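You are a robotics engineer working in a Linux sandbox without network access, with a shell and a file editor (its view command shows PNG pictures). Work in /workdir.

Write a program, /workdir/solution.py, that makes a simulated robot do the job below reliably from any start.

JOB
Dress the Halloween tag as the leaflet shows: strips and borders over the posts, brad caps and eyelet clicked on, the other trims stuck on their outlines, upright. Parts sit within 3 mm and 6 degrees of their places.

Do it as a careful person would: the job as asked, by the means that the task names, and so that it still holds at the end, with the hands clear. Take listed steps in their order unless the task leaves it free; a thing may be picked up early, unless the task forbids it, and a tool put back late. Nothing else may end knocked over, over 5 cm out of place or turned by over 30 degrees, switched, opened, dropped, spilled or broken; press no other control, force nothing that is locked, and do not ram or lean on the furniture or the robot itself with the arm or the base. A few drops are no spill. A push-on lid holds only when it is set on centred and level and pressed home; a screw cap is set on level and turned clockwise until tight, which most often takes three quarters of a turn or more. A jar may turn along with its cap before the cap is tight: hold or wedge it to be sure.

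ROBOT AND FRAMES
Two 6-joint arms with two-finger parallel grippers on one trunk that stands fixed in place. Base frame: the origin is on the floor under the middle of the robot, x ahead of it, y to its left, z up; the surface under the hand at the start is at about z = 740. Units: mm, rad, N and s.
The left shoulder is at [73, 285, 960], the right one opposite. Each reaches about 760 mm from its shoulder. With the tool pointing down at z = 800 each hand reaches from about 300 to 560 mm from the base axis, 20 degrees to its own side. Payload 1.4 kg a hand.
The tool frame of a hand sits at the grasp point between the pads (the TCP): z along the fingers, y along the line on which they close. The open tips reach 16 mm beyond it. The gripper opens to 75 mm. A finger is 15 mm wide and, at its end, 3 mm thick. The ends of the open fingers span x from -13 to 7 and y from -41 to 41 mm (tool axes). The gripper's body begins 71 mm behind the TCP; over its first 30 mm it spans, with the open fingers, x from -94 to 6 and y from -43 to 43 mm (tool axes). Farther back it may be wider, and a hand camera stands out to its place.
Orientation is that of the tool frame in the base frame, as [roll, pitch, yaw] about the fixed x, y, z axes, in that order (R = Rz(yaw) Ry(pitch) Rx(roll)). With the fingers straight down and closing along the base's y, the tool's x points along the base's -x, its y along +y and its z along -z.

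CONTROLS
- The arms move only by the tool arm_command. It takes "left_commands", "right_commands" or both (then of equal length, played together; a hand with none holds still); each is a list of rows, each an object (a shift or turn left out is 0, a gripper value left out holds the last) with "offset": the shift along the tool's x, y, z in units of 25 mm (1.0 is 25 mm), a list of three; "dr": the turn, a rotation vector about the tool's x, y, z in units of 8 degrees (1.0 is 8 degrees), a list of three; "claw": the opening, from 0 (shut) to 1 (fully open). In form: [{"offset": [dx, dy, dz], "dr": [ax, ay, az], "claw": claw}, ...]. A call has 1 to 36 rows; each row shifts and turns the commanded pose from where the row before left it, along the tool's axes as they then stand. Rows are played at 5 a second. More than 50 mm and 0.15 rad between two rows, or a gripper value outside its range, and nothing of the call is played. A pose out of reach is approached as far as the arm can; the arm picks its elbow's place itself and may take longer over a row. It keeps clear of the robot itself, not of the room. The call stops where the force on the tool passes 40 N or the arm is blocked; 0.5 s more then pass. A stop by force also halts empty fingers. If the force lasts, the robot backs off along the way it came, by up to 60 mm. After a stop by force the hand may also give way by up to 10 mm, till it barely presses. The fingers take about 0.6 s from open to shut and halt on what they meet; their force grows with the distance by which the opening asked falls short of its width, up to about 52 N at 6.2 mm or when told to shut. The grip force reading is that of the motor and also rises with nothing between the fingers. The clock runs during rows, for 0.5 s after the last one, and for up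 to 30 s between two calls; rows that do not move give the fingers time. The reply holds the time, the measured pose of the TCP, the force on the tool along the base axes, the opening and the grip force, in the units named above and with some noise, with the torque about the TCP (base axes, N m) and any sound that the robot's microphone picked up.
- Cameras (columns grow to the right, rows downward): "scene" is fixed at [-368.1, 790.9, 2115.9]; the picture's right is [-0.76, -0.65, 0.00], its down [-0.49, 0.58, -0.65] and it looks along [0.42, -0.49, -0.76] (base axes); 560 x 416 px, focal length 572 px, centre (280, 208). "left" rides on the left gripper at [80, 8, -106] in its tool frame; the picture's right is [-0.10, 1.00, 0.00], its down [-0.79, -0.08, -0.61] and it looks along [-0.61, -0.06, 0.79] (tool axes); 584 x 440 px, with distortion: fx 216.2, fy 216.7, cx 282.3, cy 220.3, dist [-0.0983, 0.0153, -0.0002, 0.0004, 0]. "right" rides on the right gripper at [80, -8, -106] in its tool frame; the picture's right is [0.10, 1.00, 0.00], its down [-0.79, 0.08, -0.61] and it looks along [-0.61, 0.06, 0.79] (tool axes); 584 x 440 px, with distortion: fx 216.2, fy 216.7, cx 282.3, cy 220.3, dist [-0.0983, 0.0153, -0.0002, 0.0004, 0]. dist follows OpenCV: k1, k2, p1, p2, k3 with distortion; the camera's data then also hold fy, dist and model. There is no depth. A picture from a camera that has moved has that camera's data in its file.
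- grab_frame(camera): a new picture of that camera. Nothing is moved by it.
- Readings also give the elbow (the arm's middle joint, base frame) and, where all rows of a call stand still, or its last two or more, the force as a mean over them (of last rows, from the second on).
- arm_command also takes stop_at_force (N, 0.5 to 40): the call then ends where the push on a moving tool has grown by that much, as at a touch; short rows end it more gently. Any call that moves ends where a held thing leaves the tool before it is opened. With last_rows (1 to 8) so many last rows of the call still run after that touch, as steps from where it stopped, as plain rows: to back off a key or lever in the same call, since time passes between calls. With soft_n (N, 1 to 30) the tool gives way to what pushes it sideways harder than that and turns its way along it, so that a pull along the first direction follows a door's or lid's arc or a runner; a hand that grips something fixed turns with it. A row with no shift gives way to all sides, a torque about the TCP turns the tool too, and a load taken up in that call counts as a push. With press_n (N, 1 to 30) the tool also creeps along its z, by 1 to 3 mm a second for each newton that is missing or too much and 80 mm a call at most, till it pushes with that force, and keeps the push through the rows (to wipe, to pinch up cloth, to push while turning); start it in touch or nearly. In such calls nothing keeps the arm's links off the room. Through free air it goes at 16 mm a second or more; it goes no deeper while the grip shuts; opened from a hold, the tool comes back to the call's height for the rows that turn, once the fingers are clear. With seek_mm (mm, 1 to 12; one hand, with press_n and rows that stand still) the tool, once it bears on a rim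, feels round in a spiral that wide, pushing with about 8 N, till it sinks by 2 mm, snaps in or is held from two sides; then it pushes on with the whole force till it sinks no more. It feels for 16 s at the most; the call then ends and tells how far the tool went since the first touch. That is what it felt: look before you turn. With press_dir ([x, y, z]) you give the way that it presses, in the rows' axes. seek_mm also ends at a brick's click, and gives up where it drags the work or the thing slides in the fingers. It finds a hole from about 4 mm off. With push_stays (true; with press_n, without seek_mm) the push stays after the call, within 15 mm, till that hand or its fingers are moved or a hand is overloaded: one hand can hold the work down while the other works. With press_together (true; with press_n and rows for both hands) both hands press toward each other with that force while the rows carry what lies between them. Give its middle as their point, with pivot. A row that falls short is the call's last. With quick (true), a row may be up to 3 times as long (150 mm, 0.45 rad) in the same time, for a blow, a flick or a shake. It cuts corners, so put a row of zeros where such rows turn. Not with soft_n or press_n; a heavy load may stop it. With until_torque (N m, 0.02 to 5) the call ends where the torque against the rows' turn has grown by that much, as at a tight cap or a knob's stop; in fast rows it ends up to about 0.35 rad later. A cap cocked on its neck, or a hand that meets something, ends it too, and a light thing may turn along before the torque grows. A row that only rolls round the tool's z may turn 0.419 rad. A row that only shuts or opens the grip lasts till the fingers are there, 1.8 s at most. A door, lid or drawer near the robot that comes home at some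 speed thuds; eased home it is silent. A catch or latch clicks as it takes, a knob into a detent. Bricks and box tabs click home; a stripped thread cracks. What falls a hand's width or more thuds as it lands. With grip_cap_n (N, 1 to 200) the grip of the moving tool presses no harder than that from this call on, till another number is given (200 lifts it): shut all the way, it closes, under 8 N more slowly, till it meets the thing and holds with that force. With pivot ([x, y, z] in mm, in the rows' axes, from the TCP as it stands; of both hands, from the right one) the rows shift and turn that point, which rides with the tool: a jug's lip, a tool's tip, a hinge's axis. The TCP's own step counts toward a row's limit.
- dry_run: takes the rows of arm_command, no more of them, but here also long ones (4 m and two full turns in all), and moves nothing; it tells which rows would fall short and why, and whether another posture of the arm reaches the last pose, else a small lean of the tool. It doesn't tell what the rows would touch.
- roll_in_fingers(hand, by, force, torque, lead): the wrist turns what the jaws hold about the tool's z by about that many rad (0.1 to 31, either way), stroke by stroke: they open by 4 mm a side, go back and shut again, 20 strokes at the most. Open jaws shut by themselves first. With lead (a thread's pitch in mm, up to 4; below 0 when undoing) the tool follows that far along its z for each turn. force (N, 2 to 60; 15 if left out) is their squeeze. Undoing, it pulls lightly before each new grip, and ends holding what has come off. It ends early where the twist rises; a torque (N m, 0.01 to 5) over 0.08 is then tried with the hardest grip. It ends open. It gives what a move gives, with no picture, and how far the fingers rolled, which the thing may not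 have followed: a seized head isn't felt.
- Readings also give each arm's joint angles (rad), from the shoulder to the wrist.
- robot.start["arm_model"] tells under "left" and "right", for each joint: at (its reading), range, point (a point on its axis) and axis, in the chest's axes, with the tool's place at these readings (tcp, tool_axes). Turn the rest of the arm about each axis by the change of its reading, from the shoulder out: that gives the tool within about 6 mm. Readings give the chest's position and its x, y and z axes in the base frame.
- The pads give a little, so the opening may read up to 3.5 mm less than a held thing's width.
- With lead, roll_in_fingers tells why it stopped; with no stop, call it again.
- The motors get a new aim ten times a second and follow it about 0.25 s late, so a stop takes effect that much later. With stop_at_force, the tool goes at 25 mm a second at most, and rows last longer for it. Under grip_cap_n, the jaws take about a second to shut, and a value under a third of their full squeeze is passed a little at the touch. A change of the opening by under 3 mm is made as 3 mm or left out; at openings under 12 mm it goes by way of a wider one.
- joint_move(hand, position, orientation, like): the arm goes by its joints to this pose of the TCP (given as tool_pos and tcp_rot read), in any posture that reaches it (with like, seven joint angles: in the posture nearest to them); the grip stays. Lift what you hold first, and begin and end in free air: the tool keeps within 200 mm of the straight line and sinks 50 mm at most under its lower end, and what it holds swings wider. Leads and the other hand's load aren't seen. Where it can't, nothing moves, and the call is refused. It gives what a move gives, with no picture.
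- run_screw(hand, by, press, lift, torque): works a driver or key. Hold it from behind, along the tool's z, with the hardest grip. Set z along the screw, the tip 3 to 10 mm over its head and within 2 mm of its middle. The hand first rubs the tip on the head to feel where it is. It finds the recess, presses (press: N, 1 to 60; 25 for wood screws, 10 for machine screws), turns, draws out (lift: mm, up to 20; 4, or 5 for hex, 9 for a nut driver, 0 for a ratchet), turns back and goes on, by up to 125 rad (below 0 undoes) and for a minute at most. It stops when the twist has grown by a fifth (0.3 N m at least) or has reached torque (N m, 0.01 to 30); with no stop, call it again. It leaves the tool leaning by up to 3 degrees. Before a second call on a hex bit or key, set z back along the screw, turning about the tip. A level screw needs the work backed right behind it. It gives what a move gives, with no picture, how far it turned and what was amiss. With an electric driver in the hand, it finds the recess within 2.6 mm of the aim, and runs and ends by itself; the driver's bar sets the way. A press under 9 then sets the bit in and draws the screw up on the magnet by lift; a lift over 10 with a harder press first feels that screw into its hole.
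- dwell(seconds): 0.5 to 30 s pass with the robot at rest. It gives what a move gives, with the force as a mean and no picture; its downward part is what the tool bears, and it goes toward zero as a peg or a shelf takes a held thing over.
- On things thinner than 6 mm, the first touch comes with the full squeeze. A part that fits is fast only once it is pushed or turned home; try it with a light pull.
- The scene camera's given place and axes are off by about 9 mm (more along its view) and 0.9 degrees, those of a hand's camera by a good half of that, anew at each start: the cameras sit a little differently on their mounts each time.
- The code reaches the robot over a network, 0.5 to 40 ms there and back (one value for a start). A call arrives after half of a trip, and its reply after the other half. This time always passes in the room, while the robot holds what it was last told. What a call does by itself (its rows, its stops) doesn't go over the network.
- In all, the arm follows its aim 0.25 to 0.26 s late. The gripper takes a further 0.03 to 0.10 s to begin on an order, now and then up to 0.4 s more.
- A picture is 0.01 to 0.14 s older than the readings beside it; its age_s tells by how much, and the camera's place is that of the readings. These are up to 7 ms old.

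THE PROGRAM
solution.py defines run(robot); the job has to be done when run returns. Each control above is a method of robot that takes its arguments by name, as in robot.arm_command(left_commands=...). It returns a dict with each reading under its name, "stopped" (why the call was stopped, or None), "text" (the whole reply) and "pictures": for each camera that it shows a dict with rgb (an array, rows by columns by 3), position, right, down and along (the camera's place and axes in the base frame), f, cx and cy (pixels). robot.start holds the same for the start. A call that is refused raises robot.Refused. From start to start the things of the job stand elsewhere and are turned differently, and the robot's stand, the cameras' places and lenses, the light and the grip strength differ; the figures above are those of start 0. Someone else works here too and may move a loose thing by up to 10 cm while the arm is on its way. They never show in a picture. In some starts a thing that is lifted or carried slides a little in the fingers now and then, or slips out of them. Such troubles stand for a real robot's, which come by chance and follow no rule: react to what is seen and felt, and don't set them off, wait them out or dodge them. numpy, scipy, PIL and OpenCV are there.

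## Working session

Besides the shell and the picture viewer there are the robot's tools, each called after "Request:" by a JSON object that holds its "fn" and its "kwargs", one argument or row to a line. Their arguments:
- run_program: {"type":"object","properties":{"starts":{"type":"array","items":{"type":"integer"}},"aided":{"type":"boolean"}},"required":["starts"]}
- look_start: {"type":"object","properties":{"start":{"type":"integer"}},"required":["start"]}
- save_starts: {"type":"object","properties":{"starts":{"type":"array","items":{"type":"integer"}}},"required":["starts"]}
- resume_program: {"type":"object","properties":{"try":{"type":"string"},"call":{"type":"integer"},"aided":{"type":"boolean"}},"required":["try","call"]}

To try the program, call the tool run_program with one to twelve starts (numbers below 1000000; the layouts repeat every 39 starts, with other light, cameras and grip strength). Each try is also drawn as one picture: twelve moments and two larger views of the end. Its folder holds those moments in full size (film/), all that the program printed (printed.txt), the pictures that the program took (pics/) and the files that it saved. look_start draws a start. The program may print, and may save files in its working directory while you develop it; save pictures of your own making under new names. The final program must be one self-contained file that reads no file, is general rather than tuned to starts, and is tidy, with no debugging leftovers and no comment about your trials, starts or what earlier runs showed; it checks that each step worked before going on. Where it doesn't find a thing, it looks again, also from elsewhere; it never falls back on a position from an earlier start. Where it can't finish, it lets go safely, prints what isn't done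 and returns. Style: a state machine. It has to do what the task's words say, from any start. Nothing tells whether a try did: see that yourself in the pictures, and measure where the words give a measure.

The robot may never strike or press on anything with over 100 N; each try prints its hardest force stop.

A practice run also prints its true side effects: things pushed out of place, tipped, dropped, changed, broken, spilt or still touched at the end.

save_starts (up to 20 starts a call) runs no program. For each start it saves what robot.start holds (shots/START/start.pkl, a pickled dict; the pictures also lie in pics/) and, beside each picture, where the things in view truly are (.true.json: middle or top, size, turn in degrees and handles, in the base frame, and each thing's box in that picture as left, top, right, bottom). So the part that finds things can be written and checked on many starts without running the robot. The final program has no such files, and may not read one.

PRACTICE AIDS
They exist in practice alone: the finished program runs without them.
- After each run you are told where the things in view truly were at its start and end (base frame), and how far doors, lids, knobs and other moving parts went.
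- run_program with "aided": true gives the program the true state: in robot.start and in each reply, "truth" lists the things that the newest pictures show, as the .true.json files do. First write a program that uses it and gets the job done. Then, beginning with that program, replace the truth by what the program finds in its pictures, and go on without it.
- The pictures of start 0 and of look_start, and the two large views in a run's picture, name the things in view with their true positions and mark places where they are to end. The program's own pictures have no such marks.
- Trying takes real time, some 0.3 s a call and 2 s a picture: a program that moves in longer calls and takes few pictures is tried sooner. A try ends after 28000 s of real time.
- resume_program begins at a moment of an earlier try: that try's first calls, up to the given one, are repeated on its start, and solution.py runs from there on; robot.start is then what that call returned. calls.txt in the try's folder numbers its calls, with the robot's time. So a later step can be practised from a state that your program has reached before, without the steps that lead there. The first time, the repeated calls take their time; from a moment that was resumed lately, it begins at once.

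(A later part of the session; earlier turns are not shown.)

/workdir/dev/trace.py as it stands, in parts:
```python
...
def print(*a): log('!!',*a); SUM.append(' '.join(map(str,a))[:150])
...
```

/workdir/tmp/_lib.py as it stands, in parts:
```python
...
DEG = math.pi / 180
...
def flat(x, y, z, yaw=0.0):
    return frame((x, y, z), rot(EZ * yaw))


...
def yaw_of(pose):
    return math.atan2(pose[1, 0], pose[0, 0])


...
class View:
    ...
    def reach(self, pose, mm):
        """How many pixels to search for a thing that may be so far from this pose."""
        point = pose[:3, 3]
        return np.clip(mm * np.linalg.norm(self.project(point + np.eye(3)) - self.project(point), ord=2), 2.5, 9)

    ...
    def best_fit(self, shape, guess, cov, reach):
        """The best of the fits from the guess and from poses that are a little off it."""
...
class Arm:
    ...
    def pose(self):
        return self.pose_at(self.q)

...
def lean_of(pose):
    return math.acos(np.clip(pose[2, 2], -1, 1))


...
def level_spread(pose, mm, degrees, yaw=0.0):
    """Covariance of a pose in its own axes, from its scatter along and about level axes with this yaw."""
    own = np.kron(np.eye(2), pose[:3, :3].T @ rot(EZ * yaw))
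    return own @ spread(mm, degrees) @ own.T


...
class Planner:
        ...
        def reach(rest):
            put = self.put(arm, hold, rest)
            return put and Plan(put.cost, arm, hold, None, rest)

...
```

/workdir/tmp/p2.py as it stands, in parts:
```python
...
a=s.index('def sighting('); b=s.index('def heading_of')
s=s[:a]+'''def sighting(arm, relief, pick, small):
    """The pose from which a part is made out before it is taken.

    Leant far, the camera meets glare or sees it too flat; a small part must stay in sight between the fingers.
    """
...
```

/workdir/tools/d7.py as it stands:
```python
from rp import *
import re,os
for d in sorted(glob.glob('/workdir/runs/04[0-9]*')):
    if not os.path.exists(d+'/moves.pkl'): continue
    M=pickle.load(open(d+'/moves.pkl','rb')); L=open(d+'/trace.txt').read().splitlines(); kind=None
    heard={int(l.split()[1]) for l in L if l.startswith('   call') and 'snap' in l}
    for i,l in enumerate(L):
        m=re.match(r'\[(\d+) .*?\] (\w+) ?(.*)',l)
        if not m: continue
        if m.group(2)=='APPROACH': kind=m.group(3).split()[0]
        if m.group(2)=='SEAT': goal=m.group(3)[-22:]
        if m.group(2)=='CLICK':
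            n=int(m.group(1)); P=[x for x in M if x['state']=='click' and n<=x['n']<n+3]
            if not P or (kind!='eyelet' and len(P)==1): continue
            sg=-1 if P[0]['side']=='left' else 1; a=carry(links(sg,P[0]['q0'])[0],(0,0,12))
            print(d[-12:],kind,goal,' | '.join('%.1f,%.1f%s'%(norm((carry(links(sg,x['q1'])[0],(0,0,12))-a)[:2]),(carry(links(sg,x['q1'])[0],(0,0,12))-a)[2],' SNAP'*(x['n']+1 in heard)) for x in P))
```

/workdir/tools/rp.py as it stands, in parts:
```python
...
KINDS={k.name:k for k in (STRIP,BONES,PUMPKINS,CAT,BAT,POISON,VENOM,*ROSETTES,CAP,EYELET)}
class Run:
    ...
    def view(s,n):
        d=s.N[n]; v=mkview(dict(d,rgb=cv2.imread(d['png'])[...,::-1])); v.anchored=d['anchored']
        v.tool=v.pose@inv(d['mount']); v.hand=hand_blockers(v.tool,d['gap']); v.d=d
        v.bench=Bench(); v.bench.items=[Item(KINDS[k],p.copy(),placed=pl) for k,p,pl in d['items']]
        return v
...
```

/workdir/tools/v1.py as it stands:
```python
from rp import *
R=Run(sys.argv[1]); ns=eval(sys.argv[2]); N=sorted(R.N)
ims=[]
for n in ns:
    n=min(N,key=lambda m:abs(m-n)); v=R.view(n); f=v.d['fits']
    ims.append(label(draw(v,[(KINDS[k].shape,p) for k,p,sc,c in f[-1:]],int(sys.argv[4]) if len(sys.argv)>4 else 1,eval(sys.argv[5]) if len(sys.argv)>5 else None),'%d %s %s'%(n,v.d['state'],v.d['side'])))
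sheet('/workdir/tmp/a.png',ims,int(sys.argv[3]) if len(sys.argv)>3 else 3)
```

```bash
cd /workdir && for s in 562 589; do echo "=== $s"; awk '/APPROACH eyelet/{f=1} f{print}' runs/050_start$s/trace.txt | grep -v "steer\|SLOW\|CHOOSE \$\|SEARCH" | cut -c1-150 | head -46; done; echo; echo 610; awk '/APPROACH bone/{f=1} f{print}' runs/050_start610/trace.txt | grep -v "steer\|SLOW\|CHOOSE \$\|SEARCH" | cut -c1-150 | head -22;  for s in 550 549 558; do grep -B6 "sits badly" runs/050_start$s/trace.txt | grep "hold\|look"| cut -c1-150; grep "APPROACH bone\|SEAT goal \[76. *-\?0\. " runs/050_start$s/trace.txt; done
```

```text
=== 562
[192 t247 r394 c24] APPROACH eyelet right at [-104.6 -142.6   11.3] -73/0/0 gap 32 cost 12.3 to NONE [-146.5  -72.     4.3]
   look #197 r tag=0.87/240 d[ 0.7 -1.   0.1] tool [-103.3 -143.1   34.6] -73/0/0
     confirm False eyelet [-102.8 -148.9    4.2] lean 92 yaw 107 
!! The eyelet is not where it was.
[197 t260 r405 c24] CHOOSE bra(-199,72,179) bra(-203,-73,0) bra(-41,-194,0) ora(20,-170,0) gre(2,-280,21) bra(123,-136,0) pur(20,-230,0)
   look #200 r tag=0.91/427 d[ 1.1 -0.6 -0.1] tool [-130.3 -121.5   48.6] -46/-10/0
   look #203 r tag=0.88/239 d[-0.1 -0.  -0.1] tool [-178.2  -81.8   50. ] -36/-10/0
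   look #206 r tag=0.91/413 d[-0.6  0.3 -0.1] tool [-45.9 -72.5  49. ] -43/5/0
[206 t269 r416 c25] CHOOSE bra(-199,72,179) bra(-203,-73,0) bra(-41,-194,0) ora(20,-170,0) gre(2,-280,21) bra(123,-136,0) pur(20,-230,0) eye(-101,-243
[206 t269 r416 c25] APPROACH eyelet right at [ -96.6 -229.6   14.7] 71/-33/0 gap 32 cost 10.4 to CLICK [104.   0.   0.]
   look #209 r tag=None tool [-101.1 -234.    37.7] 71/-8/0
     confirm True eyelet [-101.7 -243.6    4.3] lean 92 yaw 70 
[209 t276 r423 c25] REACH 
   look #212 r tag=None tool [ -96.5 -229.9   36.8] 70/-33/0
     fit eyelet 0.75/0.82/41 moved [ 0.3  1.1 -0. ] -> [-101.4 -242.5    4.3] lean 92.0 yaw -110.8
   look #216 r tag=None tool [ -96.7 -228.9   14.6] 70/-33/0
     fit eyelet 0.61/0.64/37 moved [ 0.2 -1.1  0. ] -> [-101.2 -243.6    4.3] lean 92.0 yaw -111.0
[217 t286 r432 c25] GRIP 
   look #221 r tag=None tool [ -94.8 -229.6   38.3] 70/-32/0
     fit eyelet 0.57/0.53/26 moved [ 0.8  1.9 -0. ] -> [ -99.2 -241.9   28. ] lean 90.5 yaw -79.9
     fit eyelet 0.64/0.79/29 moved [ 0.8  2.  -0.1] -> [ -99.2 -241.8   27.9] lean 87.5 yaw 62.5
     hold True [ 5.5 -0.1 15.6] anchors [-100.8 -246.1   28. ] gap 16.8 
[221 t291 r438 c25] CARRY 
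   look #224 r tag=0.90/185 d[ 0.5 -1.   0.9] tool [96.4 -2.1 36.4] 0/48/-1
     fit eyelet 0.52/0.55/24 moved [ 0.1 -0.1  0.6] -> [104.4  -2.5  22.4] lean 10.4 yaw -0.1
     fit eyelet 0.60/0.65/28 moved [ 0.1 -0.   0.7] -> [104.4  -2.4  22.5] lean 10.7 yaw -0.1
     hold True [ 4.9 -0.1 15.3] anchors [103.6  -2.5  18. ] gap 16.8 
[224 t298 r446 c25] SEAT goal [104.8   0.    0.5] 0/48/-1 open 29
   look #229 r tag=0.80/176 d[-0.4  0.6 -0.6] tool [95.6  0.3 19.2] 0/48/-1
     fit eyelet 0.44/0.58/16 moved [-0.  -0.1 -0.1] -> [103.7  -0.    5.1] lean 10.1 yaw 0.0
     fit eyelet 0.54/0.55/21 moved [-0.   0.1  0.2] -> [103.7   0.1   5.5] lean 6.2 yaw -0.0
     hold True [ 4.8 -0.  15.2] anchors [103.2   0.2   1. ] gap 16.8 
   look #232 r tag=0.83/166 d[-0.4  1.5  0.6] tool [99.3  1.8 19.1] 0/45/-1
     fit eyelet 0.60/0.55/25 moved [-0.  -0.1 -0.1] -> [106.2   2.8   5.6] lean 9.2 yaw -0.0
     fit eyelet 0.63/0.60/26 moved [-0.1  0.1 -0.2] -> [106.1   3.    5.5] lean 10.2 yaw 0.0
     hold True [ 4.8 -0.1 15.2] anchors [105.5   2.9   1.1] gap 16.8 
   look #234 r tag=0.83/166 d[0.1 0.5 0.5] tool [98.7  2.6 19. ] 0/45/-1
     fit eyelet 0.47/0.58/19 moved [-0.1 -0.1 -0.4] -> [105.9   2.5   4.8] lean 9.5 yaw -0.2
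     fit eyelet 0.57/0.57/23 moved [-0.1 -0.  -0.6] -> [105.9   2.6   4.7] lean 12.2 yaw -0.2
     hold True [ 5.2 -0.2 15.4] anchors [105.2   2.6   0.4] gap 16.8 
   look #238 r tag=0.85/184 d[-0.6  1.3 -0.6] tool [97.3  2.8 20.1] 1/44/-2
     fit eyelet 0.49/0.49/20 moved [ 0.  -0.   0.1] -> [104.3   2.2   5.5] lean 9.8 yaw 0.4
     fit eyelet 0.60/0.57/24 moved [-0.   0.1  0.2] -> [104.3   2.4   5.6] lean 11.7 yaw 0.4
     hold True [ 5.1 -0.2 15.3] anchors [103.6   2.2   1.1] gap 16.8 
   look #241 r tag=0.80/163 d[-0.2  0.6  0.9] tool [97.7  0.9 18.4] 0/44/-2
     fit eyelet 0.50/0.48/20 moved [0.1 0.1 0.2] -> [104.6   1.    5. ] lean 9.8 yaw 0.1
=== 589
[179 t236 r385 c24] APPROACH eyelet right at [-132.7 -400.5    3.3] -116/0/0 gap 32 cost 12.7 to NONE [-146.5  -68.     4.3]
   look #184 r tag=None tool [-135.2 -400.7   31.6] -116/0/0
     confirm True eyelet [-132.4 -404.8   -3.8] lean 92 yaw 63 
[184 t249 r397 c24] REACH 
   look #187 r tag=None tool [-130.1 -399.2    3.4] -117/0/0
     fit eyelet 0.59/0.58/34 moved [ 0.7  0.6 -0. ] -> [-131.7 -404.1   -3.8] lean 92.2 yaw 63.5
[189 t255 r403 c24] GRIP 
   look #193 r tag=None tool [-129.  -399.4   35.4] -117/0/0
     fit eyelet 0.43/0.36/19 moved [-0.  -0.1  0. ] -> [-131.6 -404.6   28.3] lean 93.1 yaw 65.3
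     fit eyelet 0.45/0.43/20 moved [ 0.  -0.1  0.2] -> [-131.5 -404.6   28.4] lean 94.0 yaw 64.9
     hold False [-5.7  0.   7.1] anchors [-133.6 -408.5   28.4] gap 16.5 
[193 t260 r410 c24] CARRY 
   look #197 r tag=0.79/59 d[ 0.1 -0.6 -0.2] tool [-151.8  -71.2   35.2] 30/0/0
     fit eyelet 0.56/0.55/24 moved [ 0.  -0.3 -0.1] -> [-146.8  -68.6   28. ] lean 92.3 yaw -147.4
     fit eyelet 0.58/0.54/25 moved [ 0.  -0.4 -0.5] -> [-146.8  -68.7   27.6] lean 91.0 yaw -142.0
     hold True [-5.6 -0.3  7.2] anchors [-142.9  -66.4   28.2] gap 16.5 
[197 t270 r420 c24] LAY goal [-146.5  -68.     4.6] 30/0/0 open 29
[199 t274 r425 c24] RELEASE 
   look #203 r tag=0.85/94 d[-0.9  0.9 -0. ] tool [-153.1  -71.9   33.6] 30/-1/0
[203 t278 r430 c25] CHOOSE ora(-18,-185,0) bra(-170,-307,0) eye(-146,-67,91) bra(-102,-354,179) bra(-89,-232,0) bra(-91,-179,0) pur(19,-229,0) gre(19,
[203 t278 r430 c25] APPROACH eyelet left at [-159.2  -75.3   13.2] -149/-33/0 gap 32 cost 10.6 to CLICK [104.   0.   0.]
   look #209 l tag=0.82/50 d[-0.9  0.6 -0.5] tool [-154.3  -71.7   38.8] -149/-8/0
     confirm True eyelet [-146.7  -67.5    4.3] lean 92 yaw -150 
[209 t293 r442 c25] REACH 
   look #212 l tag=0.90/178 d[ 0.   0.2 -0.3] tool [-159.3  -74.9   35.4] -150/-33/0
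     fit eyelet 0.73/0.84/44 moved [-0.4 -0.3 -0. ] -> [-147.2  -67.8    4.3] lean 92.1 yaw 29.5
   look #216 l tag=0.88/116 d[-0.4 -0.3 -0.5] tool [-159.6  -75.1   13.8] -150/-33/0
     fit eyelet 0.53/0.56/37 moved [0.2 0.  0. ] -> [-147.   -67.8    4.3] lean 91.8 yaw 30.2
[217 t302 r452 c25] GRIP 
   look #221 l tag=0.90/175 d[-0.6 -0.6 -1.3] tool [-160.1  -74.6   34.9] -151/-33/0
     fit eyelet 0.63/0.72/33 moved [0.5 0.3 0. ] -> [-147.3  -67.3   25.3] lean 91.0 yaw 42.1
     fit eyelet 0.60/0.73/32 moved [ 0.5  0.2 -0. ] -> [-147.3  -67.4   25.2] lean 90.4 yaw 65.1
     hold True [ 7.2 -0.  16.1] anchors [-143.4  -65.1   25.3] gap 16.5 
[221 t307 r457 c25] CARRY 
   look #225 l tag=None tool [97.   6.4 41.7] -45/51/-1
     fit eyelet 0.44/0.36/23 moved [ 0.1  0.1 -0. ] -> [102.6   0.7  25.9] lean 7.2 yaw -45.1
     fit eyelet 0.52/0.49/25 moved [ 0.5  0.  -0.2] -> [103.    0.7  25.8] lean 9.6 yaw -45.1
     hold True [ 7.2  0.4 16.5] anchors [102.4   1.1  21.3] gap 16.5 
[225 t316 r467 c25] SEAT goal [104.4  -0.4   1.9] -45/53/1 open 29
   look #231 l tag=None tool [96.7  6.  22. ] -46/53/2
     fit eyelet 0.40/0.36/19 moved [-0.  -0.   0.1] -> [103.5   0.4   6.5] lean 7.7 yaw -45.4
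     fit eyelet 0.36/0.35/17 moved [-0.2 -0.   0.3] -> [103.4   0.4   6.7] lean 6.1 yaw -45.4
     hold False [ 7.2  0.4 16.5] anchors [103.2   0.9   1.9] gap 16.5 
   look #238 l tag=None tool [97.2  5.1 17.7] -45/54/1
     fit eyelet 0.31/0.29/10 moved [0.1 0.  0.2] -> [104.1  -0.8   2.3] lean 6.9 yaw -45.1
     fit eyelet 0.41/0.29/13 moved [-0.  -0.   0.3] -> [103.9  -0.9   2.5] lean 6.1 yaw -45.1

610
[115 t138 r246 c16] APPROACH bone border left at [ 33.5 255.8  15.6] 90/-26/-7 gap 34 cost 11.0 to POSTS [76.  0.  3.]
   look #118 l tag=None tool [ 33.3 251.4  42. ] 90/-8/-7
     confirm True bone border [ 35.6 230.9   2.8] lean 0 yaw 0 
[118 t154 r263 c18] REACH 
   look #122 l tag=None tool [ 34.3 256.2  14.6] 91/-17/-7
     fit bone border 0.90/0.87/216 moved [ 0.6 -1.5  0.2] -> [ 36.2 229.5   3. ] lean 0.4 yaw -0.0
[123 t160 r271 c18] GRIP 
!! Setback in grip: the fingers have not closed on the bone border
[124 t163 r276 c18] RECOVER 
[126 t166 r292 c27] APPROACH bone border left at [ 33.2 260.3  16.1] -90/28/10 gap 34 cost 12.0 to POSTS [76.  0.  3.]
   look #130 l tag=0.60/76 d[-0.2 -0.7 -0.6] tool [ 32.2 258.9  38.4] -90/22/10
     confirm False bone border [ 35.6 230.9   2.8] lean 0 yaw 0 
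!! The bone border is not where it was.
   look #133 l tag=0.62/85 d[-0.5 -0.9 -0.3] tool [ 22.7 282.2  48.4] -70/20/0
   look #136 l tag=None tool [-10.8 260.5  51.7] -70/-10/0
   look #139 l tag=0.64/196 d[-0.4  0.1 -1.1] tool [ 85.2 271.1  45.4] -38/35/0
   look #142 l tag=0.76/250 d[0.5 0.9 0.3] tool [ -4.1 124.6  49.1] -88/20/0
!! No bone border is in reach; looking again.
   look #145 l tag=0.85/413 d[-0.2  0.6 -0.2] tool [-45.2  39.3  46.9] 31/20/0
     confirm False bone border [ 4.5 60.4 -3.8] lean 34 yaw 83 
   look #148 l tag=0.74/333 d[-1.4 -1.7  0.2] tool [-41.8  88.7  47.8] -29/20/0
!! No bone border is in reach; looking again.
   look #120 l tag=None tool [ 34.4 255.   36.3] 90/-26/-7
     hold True [19.7 -0.  21.4] anchors [ 35.8 278.   26.5  35.8 178.   25.2] gap 19.0 
[102 t129 r220 c17] APPROACH bone border left at [ 33.5 255.8  15.6] 90/-26/-7 gap 34 cost 12.3 to POSTS [76.  0.  3.]
[129 t203 r364 c51] APPROACH bone border left at [ 31.4 258.7  17.2] -90/28/7 gap 34 cost 13.2 to POSTS [76.  0.  3.]
[144 t233 r398 c54] SEAT goal [76.   0.   6.1] -91/28/18 open 27
   look #106 l tag=None tool [ 35.2 228.1  36.8] 90/0/-7
     hold True [-1.6 -0.3  8.5] anchors [ 36.1 279.7  29.3  37.1 179.7  27.4] gap 18.4 
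[90 t115 r183 c8] APPROACH bone border left at [ 33.7 229.   14. ] 90/0/-7 gap 34 cost 7.0 to POSTS [76.  0.  3.]
[114 t164 r274 c22] APPROACH bone border left at [ 33.3 231.8  15.7] -90/22/7 gap 34 cost 7.2 to POSTS [76.  0.  3.]
[129 t187 r301 c24] SEAT goal [76.  -0.   7.5] -90/22/12 open 27
   look #114 l tag=None tool [ 32.5 228.8  34.4] 90/-9/-7
     hold True [-2.7 -0.2  9.4] anchors [ 33.4 280.1  25.6  34.2 180.1  24. ] gap 18.4 
[98 t120 r190 c9] APPROACH bone border left at [ 33.6 229.1  14.8] 90/-8/-7 gap 34 cost 8.9 to POSTS [76.  0.  3.]
[123 t176 r289 c28] APPROACH bone border left at [ 31.6 234.5  15.6] -90/28/7 gap 34 cost 9.1 to POSTS [76.  0.  3.]
[139 t198 r318 c29] SEAT goal [76.   0.   7.9] -90/28/14 open 24
```

```bash
cd /workdir && for s in 562 589; do echo "=== $s"; awk '/SEAT goal \[104/{f=1} f{print}' runs/050_start$s/trace.txt | grep -v "steer\|SLOW\|CHOOSE \$\|SEARCH\|   fit" | cut -c1-150 | head -30; done; for s in 610 550 549; do echo $s; awk '/APPROACH bone/{f=1} f{print} /!!/{if(f)exit}' runs/050_start$s/trace.txt | cut -c1-150; done; cd tools; python v1.py 050_start610 "[122,130,133,142]" 2 1
```

```text
=== 562
[224 t298 r446 c25] SEAT goal [104.8   0.    0.5] 0/48/-1 open 29
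   look #229 r tag=0.80/176 d[-0.4  0.6 -0.6] tool [95.6  0.3 19.2] 0/48/-1
     hold True [ 4.8 -0.  15.2] anchors [103.2   0.2   1. ] gap 16.8 
   look #232 r tag=0.83/166 d[-0.4  1.5  0.6] tool [99.3  1.8 19.1] 0/45/-1
     hold True [ 4.8 -0.1 15.2] anchors [105.5   2.9   1.1] gap 16.8 
   look #234 r tag=0.83/166 d[0.1 0.5 0.5] tool [98.7  2.6 19. ] 0/45/-1
     hold True [ 5.2 -0.2 15.4] anchors [105.2   2.6   0.4] gap 16.8 
   look #238 r tag=0.85/184 d[-0.6  1.3 -0.6] tool [97.3  2.8 20.1] 1/44/-2
     hold True [ 5.1 -0.2 15.3] anchors [103.6   2.2   1.1] gap 16.8 
   look #241 r tag=0.80/163 d[-0.2  0.6  0.9] tool [97.7  0.9 18.4] 0/44/-2
     hold True [ 4.9 -0.1 15.2] anchors [103.8   1.    0.5] gap 16.8 
   look #243 r tag=0.83/170 d[ 0.1 -0.3  0.8] tool [97.2  1.5 18.4] 1/44/-2
     hold True [ 4.9 -0.1 15.2] anchors [103.6   0.7   0.4] gap 16.8 
   look #250 r tag=0.85/182 d[-0.2  0.3 -0.1] tool [99.3  0.8 22.1] 0/44/-2
     hold True [ 4.8 -0.1 15.2] anchors [105.6   0.3   3.4] gap 16.8 
   look #257 r tag=0.85/170 d[ 0.3 -0.5  0.9] tool [99.5  0.5 17.2] 0/44/-1
     hold True [ 5.   0.1 15.1] anchors [106.   -0.1  -0.7] gap 16.8 
   look #259 r tag=0.81/168 d[ 0.6 -1.8  1. ] tool [98.2  2.1 16.9] 0/44/-1
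     hold True [ 5.1 -0.1 15.2] anchors [104.9  -0.1  -0.9] gap 16.8 
[259 t330 r507 c26] CLICK 
   call 261 [] stopped in row 10 (right hand): the arm was blocked (hand on something outside); the commanded pose is now the measured one
[261 t337 r531 c26] RELEASE 
!! The eyelet has not clicked; taking it anew where it stands.
[264 t341 r539 c26] CHOOSE bra(-199,72,179) bra(-203,-73,0) bra(-41,-194,0) ora(20,-170,0) gre(2,-283,24) bra(123,-136,0) pur(20,-232,0) eye(104,0,0)
[264 t341 r539 c26] APPROACH eyelet right at [99.2 -2.8 17.7] 30/44/0 gap 32 cost 5.4 to CLICK [104.   0.   0.]
   look #268 r tag=0.85/254 d[-0.7  0.1  0.2] tool [89.3 -7.6 44.4] 30/35/0
     fault eyelet None 
     confirm True brad cap [103.5   0.9  -0. ] lean 0 yaw -37 
!! The eyelet is not where it was.
[268 t346 r546 c27] CHOOSE bra(-199,72,179) bra(-203,-73,0) bra(-41,-194,0) ora(20,-170,0) gre(2,-283,24) bra(122,-137,0) pur(20,-232,0) bra(103,0,0)
=== 589
[225 t316 r467 c25] SEAT goal [104.4  -0.4   1.9] -45/53/1 open 29
   look #231 l tag=None tool [96.7  6.  22. ] -46/53/2
     hold False [ 7.2  0.4 16.5] anchors [103.2   0.9   1.9] gap 16.5 
   look #238 l tag=None tool [97.2  5.1 17.7] -45/54/1
     hold False [ 7.2  0.4 16.5] anchors [103.6  -0.5  -2.3] gap 16.5 
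[238 t329 r484 c26] CLICK 
   call 240 [] stopped in row 10 (left hand): the arm was blocked (hand on something outside); the commanded pose is now the measured one
[240 t336 r503 c26] RELEASE 
!! The eyelet has not clicked; taking it anew where it stands.
[243 t340 r515 c26] CHOOSE ora(-18,-185,0) bra(-170,-307,0) eye(104,0,0) bra(-102,-354,179) bra(-89,-232,0) bra(-91,-179,0) pur(19,-229,0) gre(19,-289
[243 t340 r516 c26] APPROACH eyelet left at [98.7  3.1 17.6] -30/44/0 gap 32 cost 10.7 to CLICK [104.   0.   0.]
   look #247 l tag=0.82/148 d[1.3 0.3 2.3] tool [100.4   2.8  46.6] -30/45/0
     fault eyelet None 
     confirm False eyelet [104.    0.    1.5] lean 0 yaw 0 
!! The eyelet is not where it was.
[247 t345 r521 c26] CHOOSE ora(-18,-185,0) bra(-170,-307,0) bra(-102,-354,179) bra(-89,-232,0) bra(-91,-179,0) pur(19,-229,0) gre(19,-289,0)
   look #250 l tag=0.84/361 d[-1.4 -1.6 -0.2] tool [39.8 38.7 44.8] -30/35/0
   look #253 l tag=0.87/263 d[-0.1 -0.4 -0.1] tool [ 64.2 106.2  45.5] -22/35/0
   look #258 r tag=0.84/239 d[ 0.9 -1.4  0.8] tool [  65.2 -123.8   45. ] 16/35/0
[258 t359 r541 c27] CHOOSE ora(-18,-185,0) bra(-170,-307,0) bra(-102,-354,179) bra(-89,-232,0) bra(-91,-179,0) pur(18,-228,0) gre(19,-289,0)
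   look #263 l tag=0.86/275 d[0.6 0.8 0.1] tool [ -6.7 137.6  48.4] -88/20/0
   look #268 r tag=0.84/354 d[ 0.2 -0.4  0.2] tool [-56.1 -68.2  46.6] -39/20/0
[268 t381 r566 c28] CHOOSE ora(-18,-185,0) bra(-170,-307,0) bra(-102,-354,179) bra(-89,-232,0) bra(-91,-179,0) pur(18,-228,0) gre(19,-289,0) eye(102,2
!! No eyelet is in reach; looking again.
   look #271 r tag=0.80/332 d[-0.4  1.5  0.3] tool [ 38.4 -24.2  44.3] 27/35/0
     confirm True brad cap [99.  12.1  7.9] lean 90 yaw -64 
[271 t385 r572 c28] CHOOSE ora(-18,-185,0) bra(-170,-307,0) bra(-102,-354,179) bra(-89,-232,0) bra(-91,-179,0) pur(18,-228,0) gre(19,-289,0) bra(99,12
!! DEV skip eyelet
[271 t385 r572 c28] INSPECT 
   look #274 r tag=0.78/297 d[ 0.5 -0.9 -0.3] tool [-98.7 -35.6  44.4] 33/20/0
610
[115 t138 r246 c16] APPROACH bone border left at [ 33.5 255.8  15.6] 90/-26/-7 gap 34 cost 11.0 to POSTS [76.  0.  3.]
   look #118 l tag=None tool [ 33.3 251.4  42. ] 90/-8/-7
     confirm True bone border [ 35.6 230.9   2.8] lean 0 yaw 0 
[118 t154 r263 c18] REACH 
     steer 0: [1.4 0.5] -> [1.4 0.5]
     steer 1: [2.3 1. ] -> [0.8 0.6]
   look #122 l tag=None tool [ 34.3 256.2  14.6] 91/-17/-7
     fit bone border 0.90/0.87/216 moved [ 0.6 -1.5  0.2] -> [ 36.2 229.5   3. ] lean 0.4 yaw -0.0
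     steer 0: [1.  0.6] -> [1.  0.6]
[123 t160 r271 c18] GRIP 
!! Setback in grip: the fingers have not closed on the bone border
550
[102 t129 r220 c17] APPROACH bone border left at [ 33.5 255.8  15.6] 90/-26/-7 gap 34 cost 12.3 to POSTS [76.  0.  3.]
   look #105 l tag=None tool [ 34.  250.7  39.9] 90/-8/-7
     confirm True bone border [ 35.1 230.2   2.8] lean 0 yaw 0 
[105 t145 r239 c19] REACH 
   look #108 l tag=None tool [ 32.7 256.8  37.8] 90/-26/-7
     fit bone border 0.90/0.85/215 moved [ 0.1 -0.1  0.3] -> [ 35.2 230.    3.1] lean 0.6 yaw 0.1
     steer 0: [1.8 1.3] -> [1.8 1.3]
     steer 4: [1.7 0.8] -> [0.6 0.5]
   look #115 l tag=None tool [ 34.2 256.1  15.9] 90/-26/-7
     fit bone border 0.89/0.84/213 moved [ 0.4 -1.1  0.6] -> [ 35.7 229.    3.5] lean 0.5 yaw -0.1
     steer 0: [1.4 0.5] -> [1.4 0.5]
[116 t158 r255 c19] GRIP 
   look #120 l tag=None tool [ 34.4 255.   36.3] 90/-26/-7
     fit bone border 0.69/0.70/154 moved [-0.3  0.1  2.7] -> [ 35.8 228.   25.8] lean 0.8 yaw 0.0
     fit bone border 0.76/0.75/169 moved [-0.6  0.1  3.9] -> [ 35.5 227.9  27.1] lean 2.2 yaw -0.1
     hold True [19.7 -0.  21.4] anchors [ 35.8 278.   26.5  35.8 178.   25.2] gap 19.0 
[120 t163 r265 c19] CARRY 
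!! Setback in carry: the bone border sits badly in the fingers
549
[90 t115 r183 c8] APPROACH bone border left at [ 33.7 229.   14. ] 90/0/-7 gap 34 cost 7.0 to POSTS [76.  0.  3.]
   look #93 l tag=None tool [ 33.5 228.9  36.7] 90/0/-7
     confirm True bone border [ 35.5 229.5   3. ] lean 0 yaw 0 
[93 t122 r191 c9] REACH 
     steer 0: [1.3 0.4] -> [1.3 0.4]
     steer 4: [0.4 2.4] -> [1.2 2.1]
   look #100 l tag=None tool [ 33.1 228.1  11.9] 90/0/-7
     fit bone border 0.78/0.77/186 moved [ 0.3 -0.9  0.2] -> [ 35.7 228.6   3.2] lean 0.3 yaw -0.2
     steer 1: [1.5 2.1] -> [0.3 0.1]
[102 t132 r203 c9] GRIP 
   look #106 l tag=None tool [ 35.2 228.1  36.8] 90/0/-7
     fit bone border 0.48/0.48/100 moved [0.1 0.6 2.2] -> [ 36.6 229.7  28.4] lean 1.2 yaw 0.6
     fit bone border 0.51/0.47/107 moved [-0.3 -0.   3.4] -> [ 36.3 229.1  29.6] lean 2.7 yaw 0.4
     hold True [-1.6 -0.3  8.5] anchors [ 36.1 279.7  29.3  37.1 179.7  27.4] gap 18.4 
[106 t138 r213 c9] CARRY 
!! Setback in carry: the bone border sits badly in the fingers
```

View /workdir/tmp/a.png

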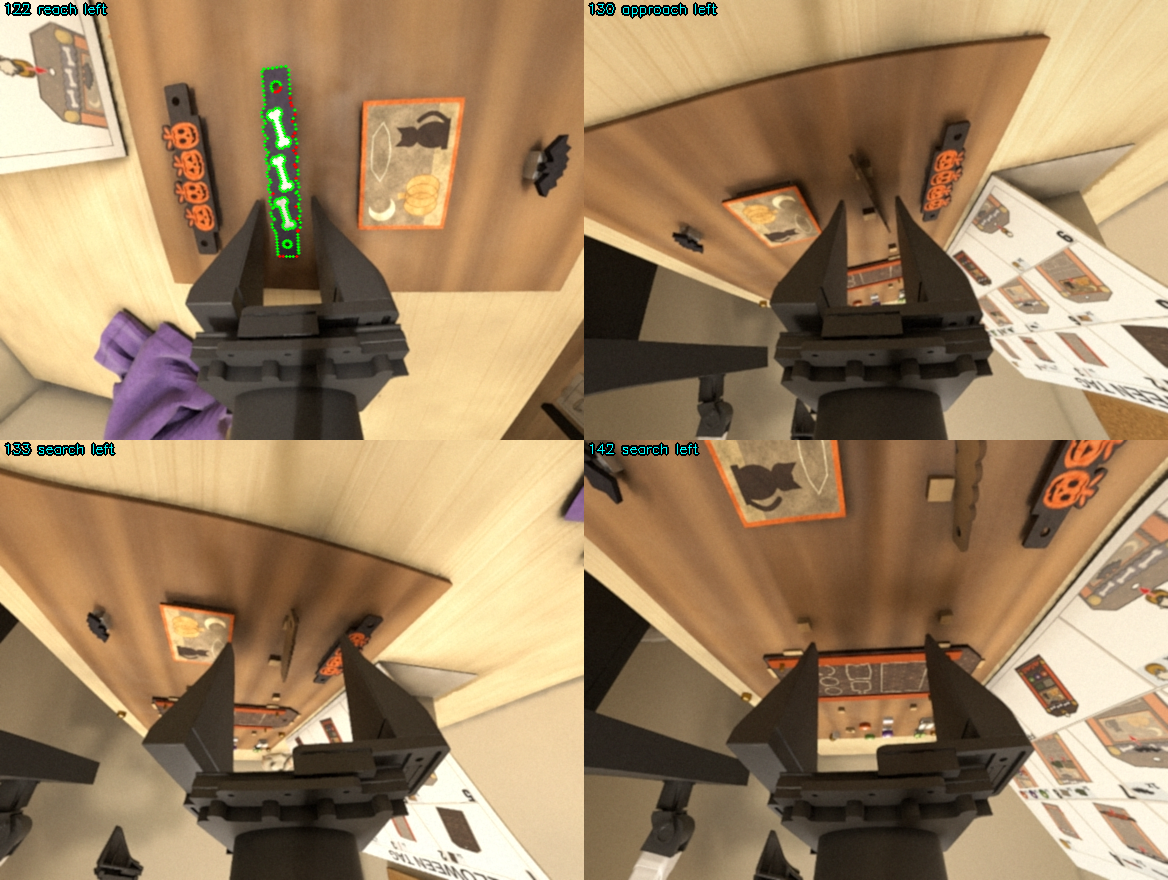

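```bash
cd /workdir/tools; python v1.py 050_start562 "[229,259,268]" 3 3 "(130,110)"; cp ../tmp/a.png ../tmp/a1.png; python v1.py 050_start589 "[231,238,247]" 3 3 "(130,110)"; python - <<'E'
import cv2,numpy as np
cv2.imwrite('/workdir/tmp/a.png',np.vstack([cv2.imread('/workdir/tmp/a1.png'),cv2.imread('/workdir/tmp/a.png')]))
E
sed -i "s#04\[0-9\]\*#05[0-9]*#" d7.py; python d7.py | grep eyelet; cat > h5.py <<'E'
from rp import *
for run,ns in (('050_start550',(108,115)),('050_start549',(100,)),('050_start610',(122,)),('050_start558',(105,106,107,108,109,110))):
    R=Run(run)
    for n in ns:
        if n not in R.N: continue
        v=R.view(n); k,p,sc,c=v.d['fits'][0]; g=flat(*p[:2,3],3,yaw_of(p))
        for sz in (0.4,1.0,2.5):
            f=v.best_fit(KINDS[k].shape,g,level_spread(g,(2,2,sz),1.0),v.reach(g,3.0)); print(run,n,v.d['anchored'],sz,'%.2f'%f.score,f.pose[:3,3],'lean %.1f'%(lean_of(f.pose)/DEG))
E
python h5.py
```

```text
050_start549 eyelet  0.3] -45/50/0 open 25 2.4,-2.9 SNAP
050_start550 eyelet  1.8] -45/51/0 open 25 1.0,-2.8 SNAP
050_start555 eyelet  -0.1] 45/49/0 open 25 2.9,-3.3 SNAP
050_start558 eyelet  0.9] -45/49/1 open 25 1.7,-1.3 | 0.8,-3.9 SNAP
050_start562 eyelet   0.5] 0/48/-1 open 29 0.4,-1.5 | 0.1,-2.7
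050_start566 eyelet  0.7] -45/50/0 open 25 1.3,-2.0 SNAP
050_start571 eyelet  -0.1] 45/49/0 open 25 2.7,-2.1 SNAP
050_start588 eyelet  0.1] -45/49/2 open 25 1.5,-2.7 SNAP
050_start589 eyelet  1.9] -45/53/1 open 29 1.9,0.6 | 4.6,-7.4
050_start594 eyelet  -0. ] 45/50/0 open 25 1.9,-3.0 SNAP
050_start601 eyelet   1.9] 45/51/1 open 29 1.1,-2.9 SNAP
050_start610 eyelet   1.6] 45/52/0 open 29 1.3,-0.8 SNAP
050_start550 108 False 0.4 0.90 [ 35.19 230.06   3.26] lean 0.5
050_start550 108 False 1.0 0.90 [ 35.16 230.07   3.46] lean 0.4
050_start550 108 False 2.5 0.90 [ 35.15 230.07   3.51] lean 0.4
050_start550 115 False 0.4 0.89 [ 35.64 228.98   3.6 ] lean 0.4
050_start550 115 False 1.0 0.90 [ 35.56 228.99   4.02] lean 0.4
050_start550 115 False 2.5 0.90 [ 35.54 229.     4.15] lean 0.5
050_start549 100 False 0.4 0.78 [ 35.73 228.64   3.19] lean 0.2
050_start549 100 False 1.0 0.79 [ 35.71 228.6    3.27] lean 0.3
050_start549 100 False 2.5 0.78 [ 35.7  228.59   3.29] lean 0.3
050_start610 122 False 0.4 0.90 [ 36.2  229.45   3.08] lean 0.4
050_start610 122 False 1.0 0.90 [ 36.19 229.43   3.12] lean 0.2
050_start610 122 False 2.5 0.90 [ 36.2  229.45   3.09] lean 0.3
050_start558 108 False 0.4 0.82 [ 34.62 229.52   2.79] lean 0.5
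050_start558 108 False 1.0 0.82 [ 34.73 229.79   2.21] lean 0.2
050_start558 108 False 2.5 0.82 [ 34.74 229.82   2.12] lean 0.1
```

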